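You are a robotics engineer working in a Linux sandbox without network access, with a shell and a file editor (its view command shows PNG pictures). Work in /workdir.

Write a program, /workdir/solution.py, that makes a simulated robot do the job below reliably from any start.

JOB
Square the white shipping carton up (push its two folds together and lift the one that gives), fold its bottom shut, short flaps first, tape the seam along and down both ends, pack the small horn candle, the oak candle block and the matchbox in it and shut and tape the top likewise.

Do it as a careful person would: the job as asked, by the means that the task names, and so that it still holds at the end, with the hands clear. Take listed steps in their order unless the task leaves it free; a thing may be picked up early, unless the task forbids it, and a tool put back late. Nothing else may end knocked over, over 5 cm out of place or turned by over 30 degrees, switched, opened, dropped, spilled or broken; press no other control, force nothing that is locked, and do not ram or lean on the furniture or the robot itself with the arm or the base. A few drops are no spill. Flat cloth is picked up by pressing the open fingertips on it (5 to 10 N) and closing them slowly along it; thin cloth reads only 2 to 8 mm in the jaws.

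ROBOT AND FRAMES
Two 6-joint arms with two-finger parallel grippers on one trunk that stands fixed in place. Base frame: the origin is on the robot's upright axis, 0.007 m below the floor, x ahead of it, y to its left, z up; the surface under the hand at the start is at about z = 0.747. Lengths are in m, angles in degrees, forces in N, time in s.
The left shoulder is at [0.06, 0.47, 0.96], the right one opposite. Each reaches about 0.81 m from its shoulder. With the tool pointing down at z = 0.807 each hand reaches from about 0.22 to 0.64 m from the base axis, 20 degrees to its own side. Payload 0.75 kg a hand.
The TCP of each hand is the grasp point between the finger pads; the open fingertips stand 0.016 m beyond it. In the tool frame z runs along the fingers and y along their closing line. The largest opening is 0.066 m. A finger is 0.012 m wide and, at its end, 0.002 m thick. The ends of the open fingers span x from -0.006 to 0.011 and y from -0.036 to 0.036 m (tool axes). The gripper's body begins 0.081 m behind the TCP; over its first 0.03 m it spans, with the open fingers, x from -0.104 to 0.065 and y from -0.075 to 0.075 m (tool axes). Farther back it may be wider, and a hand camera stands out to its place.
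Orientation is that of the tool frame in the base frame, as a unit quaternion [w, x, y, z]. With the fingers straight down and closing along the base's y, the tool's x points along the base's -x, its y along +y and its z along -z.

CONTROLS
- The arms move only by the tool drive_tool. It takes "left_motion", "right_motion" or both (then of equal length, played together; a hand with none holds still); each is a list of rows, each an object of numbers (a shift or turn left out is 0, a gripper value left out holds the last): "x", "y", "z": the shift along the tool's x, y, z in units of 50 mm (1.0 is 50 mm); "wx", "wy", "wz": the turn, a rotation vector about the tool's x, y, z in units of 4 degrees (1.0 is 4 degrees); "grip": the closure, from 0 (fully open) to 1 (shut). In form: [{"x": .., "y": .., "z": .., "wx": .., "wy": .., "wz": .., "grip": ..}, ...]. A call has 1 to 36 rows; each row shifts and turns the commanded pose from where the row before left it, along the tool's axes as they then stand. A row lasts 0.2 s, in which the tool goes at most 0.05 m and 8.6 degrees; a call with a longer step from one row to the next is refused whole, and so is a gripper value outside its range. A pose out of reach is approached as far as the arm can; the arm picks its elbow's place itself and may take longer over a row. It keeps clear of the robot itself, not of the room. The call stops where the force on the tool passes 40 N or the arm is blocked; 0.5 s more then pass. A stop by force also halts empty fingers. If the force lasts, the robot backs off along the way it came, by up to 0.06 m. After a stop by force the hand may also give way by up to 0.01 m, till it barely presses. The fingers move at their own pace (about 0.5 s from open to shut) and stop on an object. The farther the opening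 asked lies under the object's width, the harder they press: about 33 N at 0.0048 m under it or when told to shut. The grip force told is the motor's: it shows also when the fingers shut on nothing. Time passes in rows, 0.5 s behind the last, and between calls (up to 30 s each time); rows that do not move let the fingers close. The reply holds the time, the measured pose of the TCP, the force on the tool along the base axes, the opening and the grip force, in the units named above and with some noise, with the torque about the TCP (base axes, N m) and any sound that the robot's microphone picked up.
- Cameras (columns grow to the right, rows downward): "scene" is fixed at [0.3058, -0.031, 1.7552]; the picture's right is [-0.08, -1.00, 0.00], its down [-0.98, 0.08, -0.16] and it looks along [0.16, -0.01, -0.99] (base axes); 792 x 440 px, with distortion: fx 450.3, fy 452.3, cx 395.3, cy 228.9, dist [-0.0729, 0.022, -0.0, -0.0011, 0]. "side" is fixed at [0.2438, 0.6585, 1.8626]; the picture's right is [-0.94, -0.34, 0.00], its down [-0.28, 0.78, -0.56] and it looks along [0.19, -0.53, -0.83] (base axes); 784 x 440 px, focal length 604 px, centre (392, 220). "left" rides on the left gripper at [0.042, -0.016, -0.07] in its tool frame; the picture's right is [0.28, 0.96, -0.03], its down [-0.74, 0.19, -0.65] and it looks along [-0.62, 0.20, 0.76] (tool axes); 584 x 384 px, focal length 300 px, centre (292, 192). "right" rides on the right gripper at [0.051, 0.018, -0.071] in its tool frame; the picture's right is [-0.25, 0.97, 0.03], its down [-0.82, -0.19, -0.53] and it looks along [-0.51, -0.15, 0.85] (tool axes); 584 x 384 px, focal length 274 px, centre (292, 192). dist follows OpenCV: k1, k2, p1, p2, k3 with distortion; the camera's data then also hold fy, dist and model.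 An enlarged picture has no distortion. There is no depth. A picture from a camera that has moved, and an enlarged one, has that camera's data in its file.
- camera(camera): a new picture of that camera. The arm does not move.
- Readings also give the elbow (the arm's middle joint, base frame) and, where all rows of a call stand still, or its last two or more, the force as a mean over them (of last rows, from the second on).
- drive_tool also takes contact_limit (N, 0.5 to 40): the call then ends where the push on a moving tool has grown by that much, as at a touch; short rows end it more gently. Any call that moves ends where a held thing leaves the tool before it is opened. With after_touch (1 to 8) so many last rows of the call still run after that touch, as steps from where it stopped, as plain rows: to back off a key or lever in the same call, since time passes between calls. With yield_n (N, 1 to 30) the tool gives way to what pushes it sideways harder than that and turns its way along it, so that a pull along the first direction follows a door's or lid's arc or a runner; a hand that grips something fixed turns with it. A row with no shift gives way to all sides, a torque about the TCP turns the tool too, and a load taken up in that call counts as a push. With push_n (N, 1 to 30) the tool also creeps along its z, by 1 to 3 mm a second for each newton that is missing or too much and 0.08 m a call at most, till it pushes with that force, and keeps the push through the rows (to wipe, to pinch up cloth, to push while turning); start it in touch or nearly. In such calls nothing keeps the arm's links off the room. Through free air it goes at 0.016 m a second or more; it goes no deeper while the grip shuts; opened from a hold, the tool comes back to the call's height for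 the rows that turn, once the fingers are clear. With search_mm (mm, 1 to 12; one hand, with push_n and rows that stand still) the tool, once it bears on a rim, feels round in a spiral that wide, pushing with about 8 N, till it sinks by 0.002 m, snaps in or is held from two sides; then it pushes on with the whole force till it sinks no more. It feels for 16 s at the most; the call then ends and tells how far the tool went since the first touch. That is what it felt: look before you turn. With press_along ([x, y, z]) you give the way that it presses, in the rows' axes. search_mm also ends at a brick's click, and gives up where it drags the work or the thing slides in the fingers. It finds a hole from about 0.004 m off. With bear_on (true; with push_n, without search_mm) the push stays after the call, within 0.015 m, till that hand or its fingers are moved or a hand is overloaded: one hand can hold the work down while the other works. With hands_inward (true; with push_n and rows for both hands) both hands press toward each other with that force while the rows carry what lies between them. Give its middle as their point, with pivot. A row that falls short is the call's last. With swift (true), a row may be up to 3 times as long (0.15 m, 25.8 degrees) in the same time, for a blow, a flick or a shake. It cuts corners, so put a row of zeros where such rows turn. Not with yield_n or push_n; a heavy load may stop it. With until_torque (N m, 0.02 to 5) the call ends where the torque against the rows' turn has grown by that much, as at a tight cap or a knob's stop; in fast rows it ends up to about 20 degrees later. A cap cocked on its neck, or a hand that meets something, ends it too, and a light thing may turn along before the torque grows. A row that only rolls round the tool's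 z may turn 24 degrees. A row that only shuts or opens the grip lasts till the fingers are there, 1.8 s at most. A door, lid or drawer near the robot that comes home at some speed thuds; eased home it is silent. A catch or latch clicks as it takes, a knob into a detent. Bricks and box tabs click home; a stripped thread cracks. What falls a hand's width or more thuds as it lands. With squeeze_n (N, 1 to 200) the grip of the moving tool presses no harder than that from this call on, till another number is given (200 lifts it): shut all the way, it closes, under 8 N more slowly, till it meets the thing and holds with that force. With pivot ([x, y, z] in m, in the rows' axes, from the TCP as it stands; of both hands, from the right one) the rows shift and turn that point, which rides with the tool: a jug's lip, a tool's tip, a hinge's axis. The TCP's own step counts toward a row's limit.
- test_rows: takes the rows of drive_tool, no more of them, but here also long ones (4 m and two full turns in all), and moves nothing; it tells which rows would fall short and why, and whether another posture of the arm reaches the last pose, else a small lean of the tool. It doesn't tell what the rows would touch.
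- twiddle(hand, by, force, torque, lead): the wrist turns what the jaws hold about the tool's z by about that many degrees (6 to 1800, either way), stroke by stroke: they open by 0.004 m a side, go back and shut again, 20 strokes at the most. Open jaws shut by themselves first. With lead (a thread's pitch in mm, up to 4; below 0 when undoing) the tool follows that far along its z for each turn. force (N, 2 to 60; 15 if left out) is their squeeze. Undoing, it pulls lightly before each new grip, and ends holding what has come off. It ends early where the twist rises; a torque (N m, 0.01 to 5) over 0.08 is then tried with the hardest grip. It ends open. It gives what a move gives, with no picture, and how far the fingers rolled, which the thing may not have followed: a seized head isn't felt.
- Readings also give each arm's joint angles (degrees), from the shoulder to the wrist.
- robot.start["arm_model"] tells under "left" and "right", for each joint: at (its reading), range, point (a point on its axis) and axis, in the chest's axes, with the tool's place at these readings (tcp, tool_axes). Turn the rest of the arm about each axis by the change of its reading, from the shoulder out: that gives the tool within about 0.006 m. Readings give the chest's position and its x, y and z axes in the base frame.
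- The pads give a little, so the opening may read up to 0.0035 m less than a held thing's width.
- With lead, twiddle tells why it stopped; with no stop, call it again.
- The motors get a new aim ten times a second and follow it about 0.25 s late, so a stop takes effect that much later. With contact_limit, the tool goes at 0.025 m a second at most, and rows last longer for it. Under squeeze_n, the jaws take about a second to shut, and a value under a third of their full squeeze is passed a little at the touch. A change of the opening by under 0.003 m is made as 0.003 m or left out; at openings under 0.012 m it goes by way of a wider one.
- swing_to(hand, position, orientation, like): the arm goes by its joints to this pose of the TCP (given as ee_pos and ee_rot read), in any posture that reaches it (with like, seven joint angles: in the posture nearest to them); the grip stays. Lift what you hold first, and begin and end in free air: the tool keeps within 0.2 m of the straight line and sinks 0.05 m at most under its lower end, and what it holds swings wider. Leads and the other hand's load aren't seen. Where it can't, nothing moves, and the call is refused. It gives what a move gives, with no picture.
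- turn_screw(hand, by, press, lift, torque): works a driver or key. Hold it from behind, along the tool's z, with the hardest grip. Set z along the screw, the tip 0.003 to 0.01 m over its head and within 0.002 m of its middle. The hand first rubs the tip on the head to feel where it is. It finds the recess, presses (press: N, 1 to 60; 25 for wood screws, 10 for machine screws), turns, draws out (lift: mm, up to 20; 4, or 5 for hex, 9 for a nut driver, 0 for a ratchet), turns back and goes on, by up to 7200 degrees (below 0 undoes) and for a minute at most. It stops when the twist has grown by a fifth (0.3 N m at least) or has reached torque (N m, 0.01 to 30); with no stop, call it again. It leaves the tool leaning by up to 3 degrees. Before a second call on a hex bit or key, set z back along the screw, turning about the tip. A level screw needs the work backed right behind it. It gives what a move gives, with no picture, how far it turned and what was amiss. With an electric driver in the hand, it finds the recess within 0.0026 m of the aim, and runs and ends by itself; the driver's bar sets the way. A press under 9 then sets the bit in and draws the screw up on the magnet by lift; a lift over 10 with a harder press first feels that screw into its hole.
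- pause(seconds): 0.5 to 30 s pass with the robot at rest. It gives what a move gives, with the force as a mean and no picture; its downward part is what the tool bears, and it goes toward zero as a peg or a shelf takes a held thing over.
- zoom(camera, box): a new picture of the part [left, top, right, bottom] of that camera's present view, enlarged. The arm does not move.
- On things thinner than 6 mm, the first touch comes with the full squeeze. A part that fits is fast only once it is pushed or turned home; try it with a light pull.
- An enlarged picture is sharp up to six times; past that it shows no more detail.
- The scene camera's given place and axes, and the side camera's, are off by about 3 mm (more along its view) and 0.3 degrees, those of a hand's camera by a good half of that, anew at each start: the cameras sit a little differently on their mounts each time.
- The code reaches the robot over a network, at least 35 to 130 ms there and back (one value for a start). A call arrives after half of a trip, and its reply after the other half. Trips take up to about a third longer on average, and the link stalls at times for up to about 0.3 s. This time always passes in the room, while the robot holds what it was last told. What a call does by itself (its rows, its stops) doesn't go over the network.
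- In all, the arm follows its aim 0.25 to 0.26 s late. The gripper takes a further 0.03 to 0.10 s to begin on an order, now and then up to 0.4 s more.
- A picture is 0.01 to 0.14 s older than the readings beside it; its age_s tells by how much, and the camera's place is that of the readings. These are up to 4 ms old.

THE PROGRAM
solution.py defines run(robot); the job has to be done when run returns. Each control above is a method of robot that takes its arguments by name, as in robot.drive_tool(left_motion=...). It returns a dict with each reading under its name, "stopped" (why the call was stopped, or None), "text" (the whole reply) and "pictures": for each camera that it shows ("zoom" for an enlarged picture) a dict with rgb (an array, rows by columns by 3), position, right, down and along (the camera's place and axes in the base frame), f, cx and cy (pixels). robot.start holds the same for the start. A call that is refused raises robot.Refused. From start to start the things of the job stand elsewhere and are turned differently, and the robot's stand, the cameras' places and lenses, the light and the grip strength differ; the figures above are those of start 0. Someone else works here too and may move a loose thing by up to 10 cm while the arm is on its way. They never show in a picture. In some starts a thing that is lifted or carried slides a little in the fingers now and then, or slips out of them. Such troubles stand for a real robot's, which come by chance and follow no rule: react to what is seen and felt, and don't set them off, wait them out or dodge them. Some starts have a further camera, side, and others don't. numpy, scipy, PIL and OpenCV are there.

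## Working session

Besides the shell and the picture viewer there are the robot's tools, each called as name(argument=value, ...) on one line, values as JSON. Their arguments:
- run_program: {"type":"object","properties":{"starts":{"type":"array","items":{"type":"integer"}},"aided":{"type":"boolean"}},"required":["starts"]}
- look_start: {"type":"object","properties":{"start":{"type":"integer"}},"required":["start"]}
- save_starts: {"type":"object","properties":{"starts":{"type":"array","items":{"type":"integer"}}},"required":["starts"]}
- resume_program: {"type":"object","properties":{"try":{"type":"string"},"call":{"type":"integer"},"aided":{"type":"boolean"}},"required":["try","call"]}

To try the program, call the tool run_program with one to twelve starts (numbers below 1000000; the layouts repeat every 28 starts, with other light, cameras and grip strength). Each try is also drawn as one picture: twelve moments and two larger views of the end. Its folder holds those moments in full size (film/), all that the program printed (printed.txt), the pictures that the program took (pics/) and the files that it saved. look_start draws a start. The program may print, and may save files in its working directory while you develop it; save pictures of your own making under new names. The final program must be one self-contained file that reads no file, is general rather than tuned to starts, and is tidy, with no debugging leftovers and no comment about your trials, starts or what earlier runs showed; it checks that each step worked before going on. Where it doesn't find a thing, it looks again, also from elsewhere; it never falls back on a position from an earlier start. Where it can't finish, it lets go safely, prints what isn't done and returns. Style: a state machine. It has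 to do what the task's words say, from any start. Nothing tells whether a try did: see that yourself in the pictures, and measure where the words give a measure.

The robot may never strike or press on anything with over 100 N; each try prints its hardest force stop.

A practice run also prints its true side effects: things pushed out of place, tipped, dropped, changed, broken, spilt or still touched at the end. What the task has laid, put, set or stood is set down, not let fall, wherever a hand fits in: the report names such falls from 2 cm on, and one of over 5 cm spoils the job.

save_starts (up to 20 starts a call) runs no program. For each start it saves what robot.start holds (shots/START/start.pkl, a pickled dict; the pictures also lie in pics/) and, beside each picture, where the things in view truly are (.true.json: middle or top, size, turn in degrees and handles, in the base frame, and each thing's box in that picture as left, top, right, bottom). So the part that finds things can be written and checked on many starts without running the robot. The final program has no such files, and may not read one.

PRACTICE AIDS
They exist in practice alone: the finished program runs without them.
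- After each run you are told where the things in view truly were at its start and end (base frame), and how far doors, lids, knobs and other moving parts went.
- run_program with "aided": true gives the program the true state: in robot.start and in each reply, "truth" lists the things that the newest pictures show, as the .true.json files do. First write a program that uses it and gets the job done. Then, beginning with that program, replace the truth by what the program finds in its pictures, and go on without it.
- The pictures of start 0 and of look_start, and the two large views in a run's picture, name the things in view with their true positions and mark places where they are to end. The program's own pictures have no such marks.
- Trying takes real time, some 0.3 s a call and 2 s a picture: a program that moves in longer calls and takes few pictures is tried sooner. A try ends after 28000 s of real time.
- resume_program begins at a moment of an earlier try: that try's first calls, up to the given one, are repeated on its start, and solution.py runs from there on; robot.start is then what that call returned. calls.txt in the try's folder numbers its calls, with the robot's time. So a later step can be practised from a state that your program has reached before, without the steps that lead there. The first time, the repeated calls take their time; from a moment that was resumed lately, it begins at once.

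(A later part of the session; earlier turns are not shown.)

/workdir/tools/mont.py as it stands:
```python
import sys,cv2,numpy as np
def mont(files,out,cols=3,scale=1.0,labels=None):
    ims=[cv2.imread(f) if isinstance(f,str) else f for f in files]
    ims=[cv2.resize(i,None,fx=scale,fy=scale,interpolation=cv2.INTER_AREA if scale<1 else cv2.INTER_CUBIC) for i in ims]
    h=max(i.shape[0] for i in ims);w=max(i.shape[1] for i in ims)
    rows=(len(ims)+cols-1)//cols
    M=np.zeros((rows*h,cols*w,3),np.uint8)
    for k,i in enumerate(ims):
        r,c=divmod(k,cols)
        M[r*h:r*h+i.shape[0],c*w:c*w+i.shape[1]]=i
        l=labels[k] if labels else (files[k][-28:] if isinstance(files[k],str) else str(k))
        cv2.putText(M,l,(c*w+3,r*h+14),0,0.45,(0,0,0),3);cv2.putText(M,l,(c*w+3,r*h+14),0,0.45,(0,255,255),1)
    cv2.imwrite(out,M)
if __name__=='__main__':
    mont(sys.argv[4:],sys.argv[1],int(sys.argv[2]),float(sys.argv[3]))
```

View /workdir/v/a.jpg

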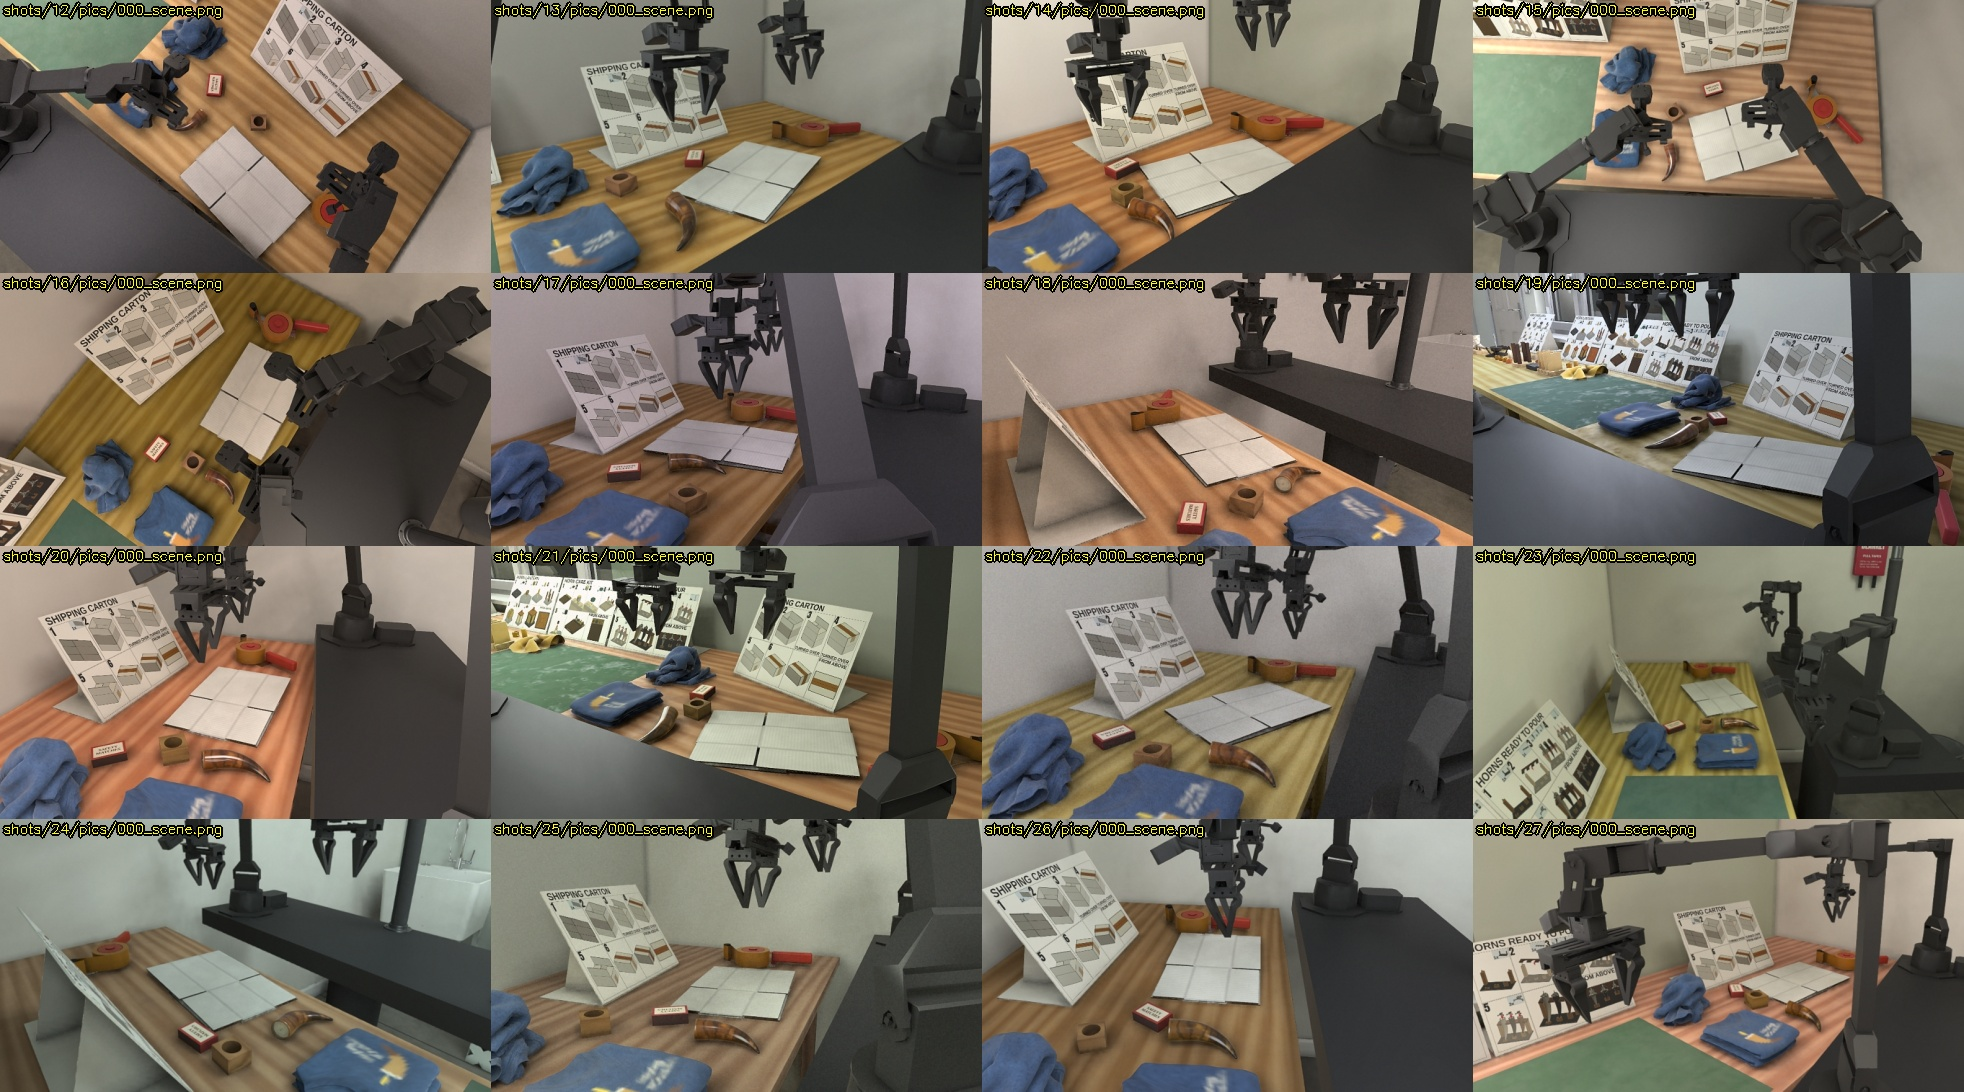

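```bash
cd /workdir; cat > solution.py <<'E'
import numpy as np, pickle, json
def proj(c,p):
    d=np.array(p)-c['position']; z=d@c['along']
    return c['cx']+c['f']*(d@c['right'])/z, c['cy']+c['f']*(d@c['down'])/z, z
def run(robot):
    s=robot.start
    print([a for a in dir(robot) if not a.startswith('_')])
    print(json.dumps(s.get('truth')))
    for cam,box in [('scene',[110,40,360,270]),('scene',[380,110,540,220]),('scene',[280,170,520,340]),('scene',[280,0,460,150])]:
        r=robot.zoom(camera=cam,box=box)
    print(r['text']); print(json.dumps(r.get('truth')))
    c=s['pictures']['side']
    u,v,z=proj(c,[0.5,-0.38,0.76]); w=0.2*c['f']/z
    r=robot.zoom(camera='side',box=[max(0,int(u-w)),max(0,int(v-w*.7)),int(u+w),int(v+w*.7)])
    print(json.dumps(r.get('truth')))
    r=robot.drive_tool(right_motion=[{'y':-1}]*5)
    print(r['text']); print(r.keys(), r['pictures'].keys());print(json.dumps(r.get('truth')))
    r=robot.pause(seconds=0.5)
    print(r['text']); print(r.keys(), r['pictures'].keys());print(json.dumps(r.get('truth')))
    r=robot.test_rows(right_motion=[{'x':-10}]*2)
    print(r)
E
```

```text
(no output)
```

run_program(starts=[2], aided=true)

```text
start 2: the program ran to its end; ended at 4 s after 8 calls; force stops 0; side effects: none; picture: runs/003_start2/film.png
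truly, at the start (base frame, m): white shipping carton middle [0.461, 0.027, 0.739], turned -88.0 degrees; small horn candle middle [0.392, 0.221, 0.75], turned 119.0 degrees; white shipping carton inside top [0.417, 0.026, 0.815], turned -88.0 degrees; oak candle block middle [0.59, 0.253, 0.756], turned 78.0 degrees; matchbox middle [0.576, 0.166, 0.747], turned 165.0 degrees; folded blue t-shirt middle [0.436, 0.414, 0.768], turned -83.0 degrees; white shipping carton back bottom flap middle [0.377, -0.126, 0.748], turned to 0.0 degrees (shut 90.0, open 0.0); white shipping carton front bottom flap middle [0.372, 0.024, 0.739], turned to 0.0 degrees (shut 90.0, open 0.0); white shipping carton left bottom flap middle [0.375, 0.059, 0.745], turned to 0.0 degrees (shut 90.0, open 0.0); folded blue t-shirt middle [0.446, 0.419, 0.747], turned -86.0 degrees; white shipping carton left wall middle [0.46, 0.062, 0.745], turned to 2.0 degrees (shut 90.0, open 0.0); white shipping carton back wall middle [0.466, -0.123, 0.748], turned to 178.0 degrees (shut 90.0, open 0.0); white shipping carton left top flap middle [0.545, 0.065, 0.745], turned to 0.0 degrees (shut 90.0, open 0.0); white shipping carton front top flap middle [0.55, 0.03, 0.739], turned to 0.0 degrees (shut 90.0, open 0.0); white shipping carton back top flap middle [0.554, -0.12, 0.748], turned to 0.0 degrees (shut 90.0, open 0.0)
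truly, at the end (base frame, m): white shipping carton middle [0.461, 0.027, 0.739], turned -88.0 degrees; small horn candle middle [0.392, 0.221, 0.75], turned 119.0 degrees; white shipping carton inside top [0.417, 0.026, 0.815], turned -88.0 degrees; oak candle block middle [0.59, 0.253, 0.756], turned 78.0 degrees; matchbox middle [0.576, 0.166, 0.747], turned 165.0 degrees; folded blue t-shirt middle [0.436, 0.414, 0.768], turned -83.0 degrees; white shipping carton left bottom flap middle [0.375, 0.059, 0.745], turned to 0.0 degrees (shut 90.0, open 0.0); folded blue t-shirt middle [0.446, 0.419, 0.747], turned -86.0 degrees; white shipping carton left wall middle [0.46, 0.062, 0.745], turned to 2.0 degrees (shut 90.0, open 0.0); white shipping carton front bottom flap middle [0.372, 0.024, 0.739], turned to 0.0 degrees (shut 90.0, open 0.0); white shipping carton back bottom flap middle [0.377, -0.126, 0.748], turned to 0.0 degrees (shut 90.0, open 0.0); red tape gun middle [0.505, -0.299, 0.766], turned -8.0 degrees; white shipping carton left top flap middle [0.545, 0.065, 0.745], turned to 0.0 degrees (shut 90.0, open 0.0); white shipping carton back wall middle [0.466, -0.123, 0.748], turned to 178.0 degrees (shut 90.0, open 0.0); white shipping carton front top flap middle [0.55, 0.03, 0.739], turned to 0.0 degrees (shut 90.0, open 0.0)
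truly, parts that move: white shipping carton back bottom flap turns from 90 (shut) to 0 (open) degrees: 0 at the start, 0 to 0 on the way, 0 at the end; white shipping carton front bottom flap turns from 90 (shut) to 0 (open) degrees: 0 at the start, 0 to 0 on the way, 0 at the end; white shipping carton left bottom flap turns from 90 (shut) to 0 (open) degrees: 0 at the start, 0 to 0 on the way, 0 at the end; white shipping carton left wall turns from 90 (shut) to 0 (open) degrees: 2 at the start, 2 to 2 on the way, 2 at the end; white shipping carton back wall turns from 90 (shut) to 0 (open) degrees: 178 at the start, 178 to 178 on the way, 178 at the end; white shipping carton left top flap turns from 90 (shut) to 0 (open) degrees: 0 at the start, 0 to 0 on the way, 0 at the end; white shipping carton front top flap turns from 90 (shut) to 0 (open) degrees: 0 at the start, 0 to 0 on the way, 0 at the end; white shipping carton back top flap turns from 90 (shut) to 0 (open) degrees: 0 at the start, 0 to 0 on the way, 0 at the end
 'foot_top_z': [0.72, 0.78]}, {'name': 'white shipping carton inside', 'top': [0.417, 0.026, 0.815], 'size': [0.208, 0.138], 'yaw': -88.0}, {'name': 'oak candle block', 'centre': [0.59, 0.253, 0.756], 'size': [0.058, 0.058, 0.039], 'yaw': 78.0, 'tilt': 0, 'foot_top_z': [0.737, 0.776]}, {'name': 'matchbox', 'centre': [0.576, 0.166, 0.747], 'size': [0.072, 0.046, 0.021], 'yaw': 165.0, 'tilt': 0, 'foot_top_z': [0.737, 0.758]}, {'name': 'folded blue t-shirt', 'centre': [0.436, 0.414, 0.768], 'size': [0.189, 0.229, 0.021], 'yaw': -83.0, 'tilt': 0, 'foot_top_z': [0.758, 0.779]}, {'name': 'white shipping carton left bottom flap', 'centre': [0.375, 0.059, 0.745], 'handles': [[0.346, 0.035, 0.746]], 'moves': 'turns', 'axis': [0.03, -1.0, 0.03], 'pivot':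 [0.413, 0.061, 0.745], 'now': 0.0, 'shut_open': [90.0, 0.0]}, {'name': 'folded blue t-shirt', 'centre': [0.446, 0.419, 0.747], 'size': [0.189, 0.229, 0.021], 'yaw': -86.0, 'tilt': 0, 'foot_top_z': [0.735, 0.759]}, {'name': 'white shipping carton left wall', 'centre': [0.46, 0.062, 0.745], 'moves': 'turns', 'axis': [-1.0, -0.03, 0.0], 'pivot': [0.462, -0.013, 0.746], 'now': 2.0, 'shut_open': [90.0, 0.0]}, {'name': 'white shipping carton front bottom flap', 'centre': [0.372, 0.024, 0.739], 'handles': [[0.342, 0.059, 0.739]], 'moves': 'turns', 'axis': [-0.03, 1.0, 0.0], 'pivot': [0.411, 0.025, 0.739], 'now': 0.0, 'shut_open': [90.0, 0.0]}, {'name': 'white shipping carton back bottom flap', 'centre': [0.377, -0.126, 0.748], 'handles': [[0.348, -0.162, 0.748]], 'moves': 'turns', 'axis': [0.03, -1.0, 0.0], 'pivot': [0.415, -0.124, 0.748], 'now': 0.0, 'shut_open': [90.0, 0.0]}, {'name': 'red tape gun', 'centre': [0.505, -0.299, 0.766], 'size': [0.307, 0.125, 0.058], 'yaw': -8.0, 'tilt': 0, 'foot_top_z': [0.737, 0.795], 'handles': [[0.41, -0.304, 0.766]]}, {'name': 'white shipping carton left top flap', 'centre': [0.545, 0.065, 0.745], 'handles': [[0.575, 0.065, 0.745]], 'moves': 'turns', 'axis': [-0.03, 1.0, -0.03], 'pivot': [0.507, 0.063, 0.745], 'now': 0.0, 'shut_open': [90.0, 0.0]}, {'name': 'white shipping carton back wall', 'centre': [0.466, -0.123, 0.748], 'moves': 'turns', 'axis': [-1.0, -0.03, 0.0], 'pivot': [0.469, -0.233, 0.746], 'now': 178.0, 'shut_open': [90.0, 0.0]}, {'name': 'white shipping carton front top flap', 'centre': [0.55, 0.03, 0.739], 'handles': [[0.58, 0.03, 0.739]], 'moves': 'turns', 'axis': [0.03, -1.0, 0.0], 'pivot': [0.512, 0.028, 0.739], 'now': 0.0, 'shut_open': [90.0, 0.0]}], 'pictures': {}}
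```

```bash
cd /workdir; ls -R runs/003_start2 | head -60; cat runs/003_start2/calls.txt; cut -c1-700 runs/003_start2/printed.txt
```

```text
runs/003_start2:
calls.txt
film
film.png
pics
printed.txt
solution.py

runs/003_start2/film:
00_0s.png
01_0s.png
02_0s.png
03_0s.png
04_0s.png
05_0s.png
06_4s.png
07_4s.png
08_4s.png
09_4s.png
10_4s.png
11_4s.png

runs/003_start2/pics:
000_left.json
000_left.png
000_right.json
000_right.png
000_scene.json
000_scene.png
000_side.json
000_side.png
001_zoom.json
001_zoom.png
002_zoom.json
002_zoom.png
003_zoom.json
003_zoom.png
004_zoom.json
004_zoom.png
005_zoom.json
005_zoom.png
1 0.1 s zoom
2 0.2 s zoom
3 0.4 s zoom
4 0.5 s zoom
5 0.6 s zoom
6 2.2 s drive_tool
7 3.4 s pause
8 3.5 s test_rows
['Refused', 'start']
[{"name": "white shipping carton", "centre": [0.461, 0.027, 0.739], "size": [0.22, 0.101, 0.004], "yaw": -88.0, "tilt": 0, "foot_top_z": [0.737, 0.74]}, {"name": "small horn candle", "centre": [0.392, 0.221, 0.75], "size": [0.08, 0.039, 0.117], "yaw": 119.0, "tilt": 86, "foot_top_z": [0.72, 0.78]}, {"name": "white shipping carton inside", "top": [0.417, 0.026, 0.815], "size": [0.208, 0.138], "yaw": -88.0}, {"name": "oak candle block", "centre": [0.59, 0.253, 0.756], "size": [0.058, 0.058, 0.039], "yaw": 78.0, "tilt": 0, "foot_top_z": [0.737, 0.776]}, {"name": "matchbox", "centre": [0.576, 0.166, 0.747], "size": [0.072, 0.046, 0.021], "yaw": 165.0, "tilt": 0, "foot_top_z": [0.737, 0.758]}, {"
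2.92 times; it has an f, cx and cy of its own
[{"name": "white shipping carton", "centre": [0.461, 0.027, 0.739], "size": [0.22, 0.101, 0.004], "yaw": -88.0, "tilt": 0, "foot_top_z": [0.737, 0.74]}, {"name": "small horn candle", "centre": [0.392, 0.221, 0.75], "size": [0.08, 0.039, 0.117], "yaw": 119.0, "tilt": 86, "foot_top_z": [0.72, 0.78]}, {"name": "white shipping carton inside", "top": [0.417, 0.026, 0.815], "size": [0.208, 0.138], "yaw": -88.0}, {"name": "oak candle block", "centre": [0.59, 0.253, 0.756], "size": [0.058, 0.058, 0.039], "yaw": 78.0, "tilt": 0, "foot_top_z": [0.737, 0.776]}, {"name": "matchbox", "centre": [0.576, 0.166, 0.747], "size": [0.072, 0.046, 0.021], "yaw": 165.0, "tilt": 0, "foot_top_z": [0.737, 0.758]}, {"
[{"name": "white shipping carton", "centre": [0.461, 0.027, 0.739], "size": [0.22, 0.101, 0.004], "yaw": -88.0, "tilt": 0, "foot_top_z": [0.737, 0.74]}, {"name": "small horn candle", "centre": [0.392, 0.221, 0.75], "size": [0.08, 0.039, 0.117], "yaw": 119.0, "tilt": 86, "foot_top_z": [0.72, 0.78]}, {"name": "white shipping carton inside", "top": [0.417, 0.026, 0.815], "size": [0.208, 0.138], "yaw": -88.0}, {"name": "oak candle block", "centre": [0.59, 0.253, 0.756], "size": [0.058, 0.058, 0.039], "yaw": 78.0, "tilt": 0, "foot_top_z": [0.737, 0.776]}, {"name": "matchbox", "centre": [0.576, 0.166, 0.747], "size": [0.072, 0.046, 0.021], "yaw": 165.0, "tilt": 0, "foot_top_z": [0.737, 0.758]}, {"
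clock: 2.2
left_ee_pos: [0.3427, 0.2405, 1.0534]
left_ee_rot: [-0.007, 0.002, 1.0, 0.008]
left_ft_force: [-1.7, 1.7, -1.4]
left_ft_torque: [-0.14, 0.0, -0.04]
left_width: 0.066
left_gripper_force: 0.1
left_joint angles: [39.1, 1.7, 0.0, 89.3, -0.1, 90.3, 38.9]
left_elbow: [0.1128, 0.4272, 1.258]
right_ee_pos: [0.288, -0.2927, 1.0826]
right_ee_rot: [-0.006, -0.003, 1.0, -0.004]
right_ft_force: [4.6, 4.4, 3.4]
right_ft_torque: [-0.06, -0.06, -0.08]
right_width: 0.066
right_gripper_force: 0.0
right_joint angles: [37.9, -12.6, 0.0, 99.5, 0.1, 94.1, 37.5]
right_elbow: [0.0541, -0.4748, 1.2658]
right joints allow a turn about the tool's z of: [130.0, -210.0]
chest position: [0.0001, 0.0001, 0.96]
chest axes: [[1.0, 0.0, 0.0], [0.0, 1.0, 0.0], [0.0, 0.0, 1.0]]
dict_keys(['stopped', 'text', 'clock', 'left_ee_pos', 'left_ee_rot', 'left_ft_force', 'left_ft_torque', 'left_width', 'left_gripper_force', 'left_joint angles', 'left_elbow', 'right_ee_pos', 'right_ee_rot', 'right_ft_force', 'right_ft_torque', 'right_width', 'right_gripper_force', 'right_joint angles', 'right_elbow', "right joints allow a turn about the tool's z of", 'chest position', 'chest axes', 'truth', 'pictures']) dict_keys([])
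[{"name": "white shipping carton", "centre": [0.461, 0.027, 0.739], "size": [0.22, 0.101, 0.004], "yaw": -88.0, "tilt": 0, "foot_top_z": [0.737, 0.74]}, {"name": "small horn candle", "centre": [0.392, 0.221, 0.75], "size": [0.08, 0.039, 0.117], "yaw": 119.0, "tilt": 86, "foot_top_z": [0.72, 0.78]}, {"name": "white shipping carton inside", "top": [0.417, 0.026, 0.815], "size": [0.208, 0.138], "yaw": -88.0}, {"name": "oak candle block", "centre": [0.59, 0.253, 0.756], "size": [0.058, 0.058, 0.039], "yaw": 78.0, "tilt": 0, "foot_top_z": [0.737, 0.776]}, {"name": "matchbox", "centre": [0.576, 0.166, 0.747], "size": [0.072, 0.046, 0.021], "yaw": 165.0, "tilt": 0, "foot_top_z": [0.737, 0.758]}, {"
clock: 3.4
left_ee_pos: [0.3427, 0.2405, 1.0534]
left_ee_rot: [-0.007, 0.002, 1.0, 0.008]
left_ft_force: [-0.7, 1.2, -0.6]
left_mean force: [-1.14, 1.19, -1.17]
left_ft_torque: [-0.14, -0.06, -0.04]
left_width: 0.066
left_gripper_force: 0.1
left_joint angles: [39.1, 1.7, 0.0, 89.3, -0.1, 90.3, 38.9]
left_elbow: [0.1128, 0.4272, 1.258]
right_ee_pos: [0.2875, -0.2931, 1.0823]
right_ee_rot: [-0.007, -0.004, 1.0, -0.004]
right_ft_force: [5.3, 6.4, 2.3]
right_mean force: [5.23, 5.6, 3.65]
right_ft_torque: [-0.05, -0.09, -0.13]
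right_width: 0.066
right_gripper_force: 0.0
right_joint angles: [37.8, -12.8, 0.0, 99.6, 0.1, 94.1, 37.4]
right_elbow: [0.0541, -0.4748, 1.2658]
chest position: [0.0001, 0.0001, 0.96]
chest axes: [[1.0, 0.0, 0.0], [0.0, 1.0, 0.0], [0.0, 0.0, 1.0]]
dict_keys(['stopped', 'text', 'clock', 'left_ee_pos', 'left_ee_rot', 'left_ft_force', 'left_mean force', 'left_ft_torque', 'left_width', 'left_gripper_force', 'left_joint angles', 'left_elbow', 'right_ee_pos', 'right_ee_rot', 'right_ft_force', 'right_mean force', 'right_ft_torque', 'right_width', 'right_gripper_force', 'right_joint angles', 'right_elbow', 'chest position', 'chest axes', 'truth', 'pictures']) dict_keys([])
[{"name": "white shipping carton", "centre": [0.461, 0.027, 0.739], "size": [0.22, 0.101, 0.004], "yaw": -88.0, "tilt": 0, "foot_top_z": [0.737, 0.74]}, {"name": "small horn candle", "centre": [0.392, 0.221, 0.75], "size": [0.08, 0.039, 0.117], "yaw": 119.0, "tilt": 86, "foot_top_z": [0.72, 0.78]}, {"name": "white shipping carton inside", "top": [0.417, 0.026, 0.815], "size": [0.208, 0.138], "yaw": -88.0}, {"name": "oak candle block", "centre": [0.59, 0.253, 0.756], "size": [0.058, 0.058, 0.039], "yaw": 78.0, "tilt": 0, "foot_top_z": [0.737, 0.776]}, {"name": "matchbox", "centre": [0.576, 0.166, 0.747], "size": [0.072, 0.046, 0.021], "yaw": 165.0, "tilt": 0, "foot_top_z": [0.737, 0.758]}, {"
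{'stopped': None, 'text': 'right hand would fall short: row 1, 2 (row 1: the arm is stretched; short by 0.247 m and 0.0 degrees; no clear posture reaches the last pose from here)', 'right hand would fall short': 'row 1, 2 (row 1: the arm is stretched; short by 0.247 m and 0.0 degrees; no clear posture reaches the last pose from here)', 'truth': [{'name': 'white shipping carton', 'centre': [0.461, 0.027, 0.739], 'size': [0.22, 0.101, 0.004], 'yaw': -88.0, 'tilt': 0, 'foot_top_z': [0.737, 0.74]}, {'name': 'small horn candle', 'centre': [0.392, 0.221, 0.75], 'size': [0.08, 0.039, 0.117], 'yaw': 119.0, 'tilt': 86, 'foot_top_z': [0.72, 0.78]}, {'name': 'white shipping carton inside', 'top': [0.41
```

View /workdir/runs/003_start2/pics/001_zoom.png

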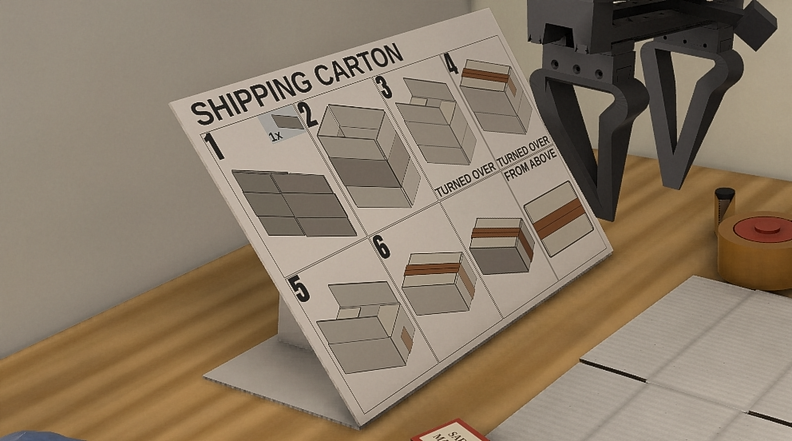

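View /workdir/runs/003_start2/pics/002_zoom.png

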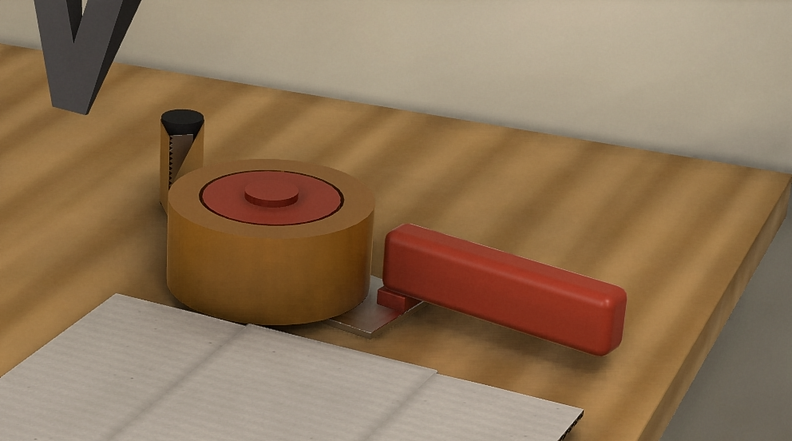

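View /workdir/runs/003_start2/pics/003_zoom.png

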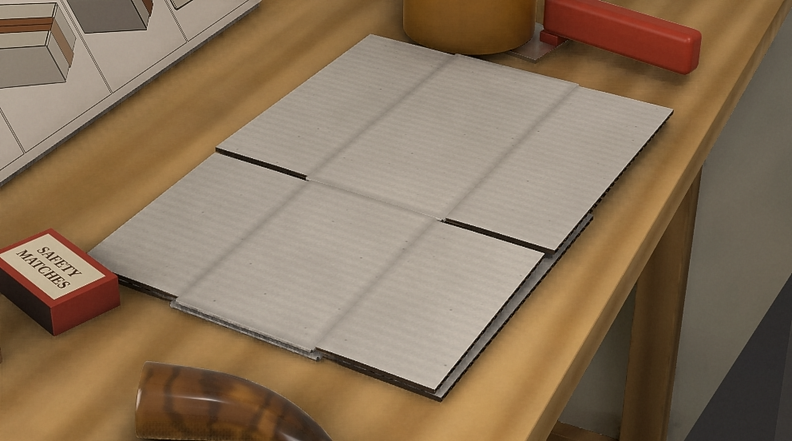

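View /workdir/runs/003_start2/pics/005_zoom.png

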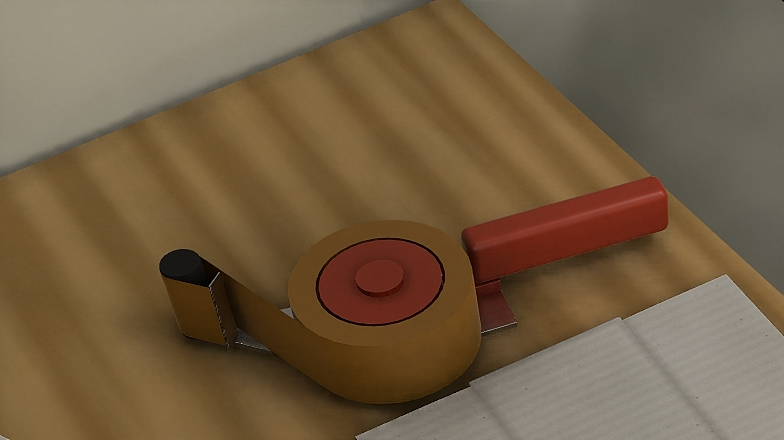

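```bash
mkdir -p /workdir/src /workdir/exp; cd /workdir
cat > exp/lib.py <<'E'
import numpy as np, pickle, json, time
from scipy.spatial.transform import Rotation as Rot
np.set_printoptions(precision=4, suppress=True, linewidth=200)
A=lambda *a: np.array(a,float)
def unit(v): v=np.asarray(v,float); return v/np.linalg.norm(v)
def q2R(q): return Rot.from_quat([q[1],q[2],q[3],q[0]]).as_matrix()
def R2q(R): x,y,z,w=Rot.from_matrix(R).as_quat(); return [float(w),float(x),float(y),float(z)]
def rot(ax,deg): return Rot.from_rotvec(unit(ax)*np.radians(deg)).as_matrix()
def logR(R): return Rot.from_matrix(R).as_rotvec()
def expR(v): return Rot.from_rotvec(v).as_matrix()
X,Y,Z=np.eye(3)
def frame(z,y=None,x=None):
    z=unit(z)
    if y is not None:
        y=np.asarray(y,float); y=unit(y-z*(y@z)); x=np.cross(y,z)
    else:
        x=np.asarray(x,float); x=unit(x-z*(x@z)); y=np.cross(z,x)
    return np.column_stack([x,y,z])
def proj(c,p):
    d=np.array(p)-c['position']; z=d@c['along']
    return c['cx']+c['f']*(d@c['right'])/z, c['cy']+c['f']*(d@c['down'])/z, z
class Bot:
    def __init__(s,robot,cmd=None):
        s.r=robot; s.last=robot.start; s.cams={}
        if 'left_ee_pos' not in s.last: s.last=robot.pause(seconds=0.5)
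        s.truth=robot.start.get('truth')
        s.cmd={h:s.pose(h) for h in('left','right')}
        s.log=[]
    def pose(s,h): return np.array(s.last[h+'_ee_pos']),q2R(s.last[h+'_ee_rot'])
    def take(s,r):
        if 'left_ee_pos' in r: s.last=r
        if r.get('truth'): s.truth=r['truth']
        return r
    def T(s,n):
        n={'c':'white shipping carton'}.get(n,n)
        for t in s.truth:
            if t['name']==n or t['name']=='white shipping carton '+n: return t
    def show(s,tag=''):
        o=f"[{tag}] t={s.last['clock']} stop={s.last['stopped']}"
        for h in('left','right'):
            p,R=s.pose(h); cp,cR=s.cmd[h]
            o+=f"\n   {h[0]} p={p} err={np.round((p-cp)*1e3,1)} rerr={np.round(np.degrees(logR(R@cR.T)),1)} F={s.last[h+'_ft_force']} w={s.last[h+'_width']} g={s.last[h+'_gripper_force']}"
        ex=[l for l in s.last['text'].split('\n') if not l.startswith(('left_','right_','chest','clock')) and 'joints allow' not in l]
        if ex: o+='\n   '+' | '.join(ex)
        print(o)
    def carton(s,tag=''):
        c=s.T('c'); o=f"  <{tag}> "+(f"c={c['centre']} yaw={c['yaw']} tilt={c['tilt']} " if c else '')
        for t in sorted(s.truth,key=lambda t:t['name']):
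            if 'now' in t: o+=''.join(w[0] for w in t['name'].split()[3:])+f"={t['now']:.0f} "
        print(o)
    def swing(s,h,p,R,like=None):
        kw={'like':like} if like is not None else {}
        s.take(s.r.swing_to(hand=h,position=[float(v) for v in p],orientation=R2q(R),**kw)); s.cmd[h]=(np.array(p,float),R)
    def go(s,left=None,right=None,v=0.15,w=35,hold=0,**kw):
        """left/right: waypoint (p,R[,grip]) or list of them (equal length)."""
        W={h:(x if isinstance(x,list) else [x]) for h,x in(('left',left),('right',right)) if x is not None}
        n=max(len(x) for x in W.values()); rows={h:[] for h in W}; cur=dict(s.cmd); poses={h:[] for h in W}
        for i in range(n):
            k=1; tg={}
            for h in W:
                wp=W[h][min(i,len(W[h])-1)]
                p=cur[h][0] if wp[0] is None else np.asarray(wp[0],float); R=cur[h][1] if wp[1] is None else wp[1]
                tg[h]=(p,R,wp[2] if len(wp)>2 else None)
                k=max(k,int(np.ceil(np.linalg.norm(p-cur[h][0])/(v*.2)-1e-6)),int(np.ceil(np.degrees(np.linalg.norm(logR(cur[h][1].T@R)))/(w*.2)-1e-6)))
            for h in W:
                p0,R0=cur[h]; p,R,g=tg[h]; rv=logR(R0.T@R)/k; Rc=R0
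                for j in range(k):
                    d=Rc.T@(p-p0)/k/.05; r=np.degrees(rv)/4
                    row=dict(zip(('x','y','z','wx','wy','wz'),map(float,[*d,*r])))
                    if g is not None: row['grip']=float(g)
                    rows[h].append(row); Rc=Rc@expR(rv); poses[h].append((p0+(p-p0)*(j+1)/k,Rc))
                cur[h]=(p,R)
        for h in W:
            rows[h]+=[{'x':0.0}]*hold; poses[h]+=[cur[h]]*hold
        N=len(next(iter(rows.values())))
        for a in range(0,N,36):
            r=s.take(s.r.drive_tool(**{h+'_motion':rows[h][a:a+36] for h in W},**kw))
            for h in W: s.cmd[h]=poses[h][min(a+36,N)-1]
            if r['stopped']:
                print('STOPPED',r['stopped'])
                for h in W: s.cmd[h]=s.pose(h)
                break
        return r
    def grip(s,h,g,**kw): return s.go(**{h:(None,None,g)},hold=2,**kw)
    def pic(s,cam):
        r=s.take(s.r.camera(camera=cam)); c=r['pictures'][cam]; s.cams[cam]=c; return c
    def zoom(s,cam,p,half=0.25):
        if cam not in s.cams:
            s.cams[cam]=s.r.start['pictures'][cam] if cam in s.r.start.get('pictures',{}) else s.pic(cam)
        c=s.cams[cam]; u,v,z=proj(c,p); H,Wd=c['rgb'].shape[:2]; w=min(half*c['f']/z,Wd/2); h=min(w*H/Wd,H/2)
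        u=np.clip(u,w,Wd-w); v=np.clip(v,h,H-h)
        return s.take(s.r.zoom(camera=cam,box=[int(u-w),int(v-h),int(u+w),int(v+h)]))['pictures']['zoom']
E
cat > tools/mk.sh <<'E'
#!/bin/bash
cd /workdir; cat exp/lib.py "$@" > solution.py; python3 -m py_compile solution.py
E
chmod +x tools/mk.sh
cat > exp/e1.py <<'E'
def run(robot):
    import os
    print(os.getcwd(), os.listdir('.')[:20])
    b=Bot(robot); b.show('start'); t0=time.time()
    D=frame(-Z,y=Y)
    c=b.T('c'); zt=c['foot_top_z'][0]
    b.go(right=(A(.42,-.42,.95),D,1)); b.show('go'); print(time.time()-t0)
    for i in range(3):
        b.go(right=(None,None),hold=1); b.show('zero')
    for i in range(3):
        b.go(right=(b.cmd['right'][0]+Z*.002,None)); b.show('up2')
    for i in range(3):
        b.go(right=(b.cmd['right'][0]+X*.05,None)); b.show('x+')
        b.go(right=(b.cmd['right'][0]-X*.05,None)); b.show('x-')
    print(time.time()-t0)
    b.swing('right',A(.42,-.45,zt+.06),D); b.show('swing')
    for dz in [.04,.03,.025,.02,.015,.01,.005,0,-.005,-.01,-.015]:
        r=b.go(right=(A(.42,-.45,zt+dz),D),hold=2); b.show(f'dz {dz}')
        if r['stopped']: break
    b.go(right=(A(.42,-.45,zt+.06),D)); b.show('up')
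    r=b.go(right=(A(.42,-.45,zt-.01),D),contact_limit=3); b.show('touch'); print(r['text'])
    b.go(right=(None,None),hold=1); b.show('zero')
    b.go(right=(A(.42,-.45,zt+.06),D)); b.show('up')
    print(time.time()-t0)
    b.zoom('scene',b.cmd['right'][0]+Z*.06,.25); b.zoom('side',b.cmd['right'][0]+Z*.06,.25); b.pic('right')
    print(time.time()-t0)
E
tools/mk.sh exp/e1.py
```

```text
(no output)
```

run_program(starts=[2], aided=true)

```text
start 2: the program ran to its end; ended at 31 s after 29 calls; force stops 1, the hardest at 47 N; side effects: none; picture: runs/004_start2/film.png
truly, at the start (base frame, m): white shipping carton middle [0.461, 0.027, 0.739], turned -88.0 degrees; small horn candle middle [0.392, 0.221, 0.75], turned 119.0 degrees; white shipping carton inside top [0.417, 0.026, 0.815], turned -88.0 degrees; oak candle block middle [0.59, 0.253, 0.756], turned 78.0 degrees; matchbox middle [0.576, 0.166, 0.747], turned 165.0 degrees; folded blue t-shirt middle [0.436, 0.414, 0.768], turned -83.0 degrees; white shipping carton back bottom flap middle [0.377, -0.126, 0.748], turned to 0.0 degrees (shut 90.0, open 0.0); white shipping carton front bottom flap middle [0.372, 0.024, 0.739], turned to 0.0 degrees (shut 90.0, open 0.0); white shipping carton left bottom flap middle [0.375, 0.059, 0.745], turned to 0.0 degrees (shut 90.0, open 0.0); folded blue t-shirt middle [0.446, 0.419, 0.747], turned -86.0 degrees; white shipping carton left wall middle [0.46, 0.062, 0.745], turned to 2.0 degrees (shut 90.0, open 0.0); white shipping carton back wall middle [0.466, -0.123, 0.748], turned to 178.0 degrees (shut 90.0, open 0.0); white shipping carton left top flap middle [0.545, 0.065, 0.745], turned to 0.0 degrees (shut 90.0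, open 0.0); white shipping carton front top flap middle [0.55, 0.03, 0.739], turned to 0.0 degrees (shut 90.0, open 0.0); white shipping carton back top flap middle [0.554, -0.12, 0.748], turned to 0.0 degrees (shut 90.0, open 0.0)
truly, at the end (base frame, m): white shipping carton middle [0.461, 0.027, 0.739], turned -88.0 degrees; small horn candle middle [0.392, 0.221, 0.75], turned 119.0 degrees; white shipping carton inside top [0.417, 0.026, 0.815], turned -88.0 degrees; oak candle block middle [0.59, 0.253, 0.756], turned 78.0 degrees; matchbox middle [0.576, 0.166, 0.747], turned 165.0 degrees; red tape gun middle [0.505, -0.299, 0.766], turned -8.0 degrees; white shipping carton back bottom flap middle [0.377, -0.126, 0.748], turned to 0.0 degrees (shut 90.0, open 0.0); white shipping carton back wall middle [0.466, -0.123, 0.748], turned to 178.0 degrees (shut 90.0, open 0.0); folded blue t-shirt middle [0.436, 0.414, 0.768], turned -83.0 degrees; white shipping carton left bottom flap middle [0.375, 0.059, 0.745], turned to 0.0 degrees (shut 90.0, open 0.0); white shipping carton back top flap middle [0.554, -0.12, 0.748], turned to 0.0 degrees (shut 90.0, open 0.0); folded blue t-shirt middle [0.446, 0.419, 0.747], turned -86.0 degrees; white shipping carton left wall middle [0.46, 0.062, 0.745], turned to 2.0 degrees (shut 90.0, open 0.0); white shipping carton front bottom flap middle [0.372, 0.024, 0.739], turned to 0.0 degrees (shut 90.0, open 0.0); white shipping carton left top flap middle [0.545, 0.065, 0.745], turned to 0.0 degrees (shut 90.0, open 0.0); white shipping carton front top flap middle [0.55, 0.03, 0.739], turned to 0.0 degrees (shut 90.0, open 0.0)
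truly, parts that move: white shipping carton back bottom flap turns from 90 (shut) to 0 (open) degrees: 0 at the start, 0 to 0 on the way, 0 at the end; white shipping carton front bottom flap turns from 90 (shut) to 0 (open) degrees: 0 at the start, 0 to 0 on the way, 0 at the end; white shipping carton left bottom flap turns from 90 (shut) to 0 (open) degrees: 0 at the start, 0 to 0 on the way, 0 at the end; white shipping carton left wall turns from 90 (shut) to 0 (open) degrees: 2 at the start, 2 to 2 on the way, 2 at the end; white shipping carton back wall turns from 90 (shut) to 0 (open) degrees: 178 at the start, 178 to 178 on the way, 178 at the end; white shipping carton left top flap turns from 90 (shut) to 0 (open) degrees: 0 at the start, 0 to 0 on the way, 0 at the end; white shipping carton front top flap turns from 90 (shut) to 0 (open) degrees: 0 at the start, 0 to 0 on the way, 0 at the end; white shipping carton back top flap turns from 90 (shut) to 0 (open) degrees: 0 at the start, 0 to 0 on the way, 0 at the end
. ] rerr=[ 0.1 -0.1 -0. ] F=[-0.1, 0.3, -1.6] w=0.066 g=0.0
   r p=[ 0.4165 -0.4495  0.7914] err=[-3.5  0.5 -5.6] rerr=[-0.1  0.8  0.1] F=[3.3, 1.1, -5.5] w=0.0 g=0.2
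   stops so far: 1, the hardest at 47 N
STOPPED stopped in row 1 (right hand): the force on the tool changed by as much as was asked; the commanded pose now lies on the row's line, as far along as the tool got
[touch] t=28.9 stop=stopped in row 1 (right hand): the force on the tool changed by as much as was asked; the commanded pose now lies on the row's line, as far along as the tool got
   l p=[0.3427 0.2405 1.0534] err=[0.  0.1 0. ] rerr=[ 0.1 -0.1 -0. ] F=[-0.5, 0.5, -1.6] w=0.066 g=0.1
   r p=[ 0.4191 -0.4497  0.7913] err=[0. 0. 0.] rerr=[0. 0. 0.] F=[3.2, 0.7, -1.3] w=0.0 g=0.0
   stops so far: 1, the hardest at 47 N | stopped in row 1 (right hand): the force on the tool changed by as much as was asked; the commanded pose now lies on the row's line, as far along as the tool got
clock: 28.9
left_ee_pos: [0.3427, 0.2405, 1.0534]
left_ee_rot: [-0.007, 0.002, 1.0, 0.008]
left_ft_force: [-0.5, 0.5, -1.6]
left_ft_torque: [-0.12, -0.06, -0.07]
left_width: 0.066
left_gripper_force: 0.1
left_joint angles: [39.1, 1.7, 0.0, 89.3, -0.1, 90.3, 38.9]
left_elbow: [0.1128, 0.4272, 1.258]
right_ee_pos: [0.4191, -0.4497, 0.7913]
right_ee_rot: [-0.001, -0.001, 1.0, 0.0]
right_ft_force: [3.2, 0.7, -1.3]
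right_ft_torque: [0.06, -0.16, -0.03]
right_width: 0.0
right_gripper_force: 0.0
right_joint angles: [3.2, 21.2, 0.0, 118.0, -0.1, 40.9, 3.2]
right_elbow: [0.2238, -0.461, 1.218]
right joints allow a turn about the tool's z of: [170.0, -180.0]
chest position: [-0.0002, -0.0, 0.9601]
chest axes: [[1.0, 0.0, 0.0], [0.0, 1.0, 0.0], [0.0, 0.0, 1.0]]
stops so far: 1, the hardest at 47 N
stopped in row 1 (right hand): the force on the tool changed by as much as was asked; the commanded pose now lies on the row's line, as far along as the tool got
[zero] t=29.9 stop=None
   l p=[0.3427 0.2405 1.0534] err=[0.  0.1 0. ] rerr=[ 0.1 -0.1 -0. ] F=[-0.5, 0.7, -1.3] w=0.066 g=0.1
   r p=[ 0.419  -0.4497  0.7913] err=[-0.1  0.   0. ] rerr=[0. 0. 0.] F=[2.0, 0.8, -0.4] w=0.0 g=0.0
   stops so far: 1, the hardest at 47 N
[up] t=30.8 stop=None
   l p=[0.3427 0.2405 1.0534] err=[0.  0.1 0. ] rerr=[ 0.1 -0.1 -0. ] F=[-0.8, 0.7, -1.6] w=0.066 g=0.0
   r p=[ 0.4153 -0.4505  0.7913] err=[-4.7 -0.5 -5.7] rerr=[-0.1  1.1 -0. ] F=[0.8, 1.3, -5.8] w=0.0 g=0.0
   stops so far: 1, the hardest at 47 N
27.05450201034546
29.00150489807129
```

```bash
cd /workdir; grep -v '^   l ' runs/004_start2/printed.txt | head -70 | cut -c1-330
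```

```text
/workdir/runs/004_start2 ['.link', 'solution.py', 'printed.txt', 'pics']
[start] t=0.0 stop=None
   r p=[ 0.285  -0.0426  1.0758] err=[0. 0. 0.] rerr=[0. 0. 0.] F=[-0.3, 0.5, -0.2] w=0.066 g=0.0
[go] t=3.6 stop=None
   r p=[ 0.4172 -0.4174  0.9508] err=[-2.8  2.6  0.8] rerr=[ 0.8  0.  -0.2] F=[0.1, 0.4, 3.3] w=0.0 g=25.8
2.9169259071350098
[zero] t=4.6 stop=None
   r p=[ 0.4174 -0.4172  0.9503] err=[-2.6  2.8  0.3] rerr=[0.9 0.  0. ] F=[0.5, 2.0, 2.3] w=0.0 g=25.7
[zero] t=5.6 stop=None
   r p=[ 0.4174 -0.4172  0.9503] err=[-2.6  2.8  0.3] rerr=[0.9 0.  0. ] F=[0.6, 1.4, 3.5] w=0.0 g=25.1
[zero] t=6.7 stop=None
   r p=[ 0.4174 -0.4172  0.9503] err=[-2.6  2.8  0.3] rerr=[0.9 0.  0. ] F=[0.5, 2.5, 3.1] w=0.0 g=26.3
[up2] t=7.6 stop=None
   r p=[ 0.4164 -0.4172  0.9501] err=[-3.6  2.8 -1.9] rerr=[0.9 0.3 0.1] F=[-4.6, 0.9, 0.6] w=0.0 g=25.7
[up2] t=8.4 stop=None
   r p=[ 0.4157 -0.4171  0.95  ] err=[-4.3  2.9 -4. ] rerr=[1.  0.5 0.2] F=[-7.0, 0.0, -2.0] w=0.0 g=25.3
[up2] t=9.3 stop=None
   r p=[ 0.4151 -0.4174  0.9507] err=[-4.9  2.6 -5.3] rerr=[1.  0.8 0.2] F=[-6.1, -0.6, -2.9] w=0.0 g=25.4
[x+] t=10.3 stop=None
   r p=[ 0.4648 -0.4167  0.9524] err=[-5.2  3.3 -3.6] rerr=[1.1 0.6 0.1] F=[-9.4, 0.1, -2.0] w=0.0 g=25.8
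[x-] t=11.3 stop=None
   r p=[ 0.4209 -0.4208  0.9498] err=[ 0.9 -0.8 -6.2] rerr=[1.  0.9 0. ] F=[9.5, 0.1, -0.7] w=0.0 g=26.0
[x+] t=12.4 stop=None
   r p=[ 0.4658 -0.4163  0.9537] err=[-4.2  3.7 -2.3] rerr=[1.1 0.6 0.1] F=[-8.6, -0.3, -1.9] w=0.0 g=25.2
[x-] t=13.4 stop=None
   r p=[ 0.42   -0.4213  0.9507] err=[-0.  -1.3 -5.3] rerr=[1.  0.9 0. ] F=[10.0, 0.4, 0.1] w=0.0 g=26.3
[x+] t=14.4 stop=None
   r p=[ 0.465  -0.4168  0.9518] err=[-5.   3.2 -4.2] rerr=[1.1 0.6 0.1] F=[-8.3, 0.4, -2.1] w=0.0 g=25.6
[x-] t=15.4 stop=None
   r p=[ 0.4213 -0.4209  0.9506] err=[ 1.3 -0.9 -5.4] rerr=[1.  0.9 0.1] F=[9.9, -0.1, -0.2] w=0.0 g=26.0
13.214649677276611
[swing] t=16.8 stop=None
   r p=[ 0.4184 -0.4476  0.7951] err=[-1.6  2.4 -1.9] rerr=[ 0.2  0.6 -0.3] F=[0.2, 1.5, 4.0] w=0.0 g=25.9
[dz 0.04] t=18.0 stop=None
   r p=[ 0.4187 -0.4482  0.7746] err=[-1.3  1.8 -2.4] rerr=[ 0.2  0.6 -0.2] F=[0.4, 1.0, 3.1] w=0.0 g=26.0
[dz 0.03] t=19.3 stop=None
   r p=[ 0.4188 -0.4484  0.7661] err=[-1.2  1.6 -0.9] rerr=[ 0.2  0.6 -0.2] F=[-0.3, 0.2, 3.6] w=0.0 g=25.8
[dz 0.025] t=20.6 stop=None
   r p=[ 0.4189 -0.4485  0.7605] err=[-1.1  1.5 -1.5] rerr=[ 0.2  0.6 -0.2] F=[1.4, 0.1, 3.4] w=0.0 g=25.6
[dz 0.02] t=21.9 stop=None
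   r p=[ 0.4186 -0.4486  0.756 ] err=[-1.4  1.4 -1. ] rerr=[ 0.2  0.7 -0.2] F=[1.0, 2.3, 3.5] w=0.0 g=25.4
[dz 0.015] t=23.1 stop=None
   r p=[ 0.4189 -0.4486  0.7528] err=[-1.1  1.4  0.8] rerr=[ 0.2  0.6 -0.2] F=[-1.2, 0.7, 7.3] w=0.0 g=25.5
[dz 0.01] t=24.3 stop=None
   r p=[ 0.4191 -0.4487  0.7524] err=[-0.9  1.3  5.4] rerr=[ 0.2  0.5 -0.2] F=[-2.8, 0.6, 21.9] w=0.0 g=25.8
[dz 0.005] t=25.7 stop=None
   r p=[ 0.4192 -0.4488  0.7523] err=[-0.8  1.2 10.3] rerr=[ 0.2  0.3 -0.3] F=[-6.9, 0.4, 31.5] w=0.0 g=25.4
STOPPED stopped in row 3 (right hand): the force on the tool passed its limit at 47 N (the readings are from after the stop); the commanded pose is now the measured one
[dz 0] t=26.7 stop=stopped in row 3 (right hand): the force on the tool passed its limit at 47 N (the readings are from after the stop); the commanded pose is now the measured one
   r p=[ 0.4195 -0.4463  0.7529] err=[0. 0. 0.] rerr=[0. 0. 0.] F=[0.6, 0.5, 1.4] w=0.0 g=0.2
   stops so far: 1, the hardest at 47 N | stopped in row 3 (right hand): the force on the tool passed its limit at 47 N (the readings are from after the stop); the commanded pose is now the measured one
[up] t=27.8 stop=None
   r p=[ 0.4165 -0.4495  0.7914] err=[-3.5  0.5 -5.6] rerr=[-0.1  0.8  0.1] F=[3.3, 1.1, -5.5] w=0.0 g=0.2
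   stops so far: 1, the hardest at 47 N
STOPPED stopped in row 1 (right hand): the force on the tool changed by as much as was asked; the commanded pose now lies on the row's line, as far along as the tool got
[touch] t=28.9 stop=stopped in row 1 (right hand): the force on the tool changed by as much as was asked; the commanded pose now lies on the row's line, as far along as the tool got
   r p=[ 0.4191 -0.4497  0.7913] err=[0. 0. 0.] rerr=[0. 0. 0.] F=[3.2, 0.7, -1.3] w=0.0 g=0.0
   stops so far: 1, the hardest at 47 N | stopped in row 1 (right hand): the force on the tool changed by as much as was asked; the commanded pose now lies on the row's line, as far along as the tool got
clock: 28.9
left_ee_pos: [0.3427, 0.2405, 1.0534]
left_ee_rot: [-0.007, 0.002, 1.0, 0.008]
left_ft_force: [-0.5, 0.5, -1.6]
left_ft_torque: [-0.12, -0.06, -0.07]
left_width: 0.066
left_gripper_force: 0.1
left_joint angles: [39.1, 1.7, 0.0, 89.3, -0.1, 90.3, 38.9]
left_elbow: [0.1128, 0.4272, 1.258]
right_ee_pos: [0.4191, -0.4497, 0.7913]
right_ee_rot: [-0.001, -0.001, 1.0, 0.0]
right_ft_force: [3.2, 0.7, -1.3]
```

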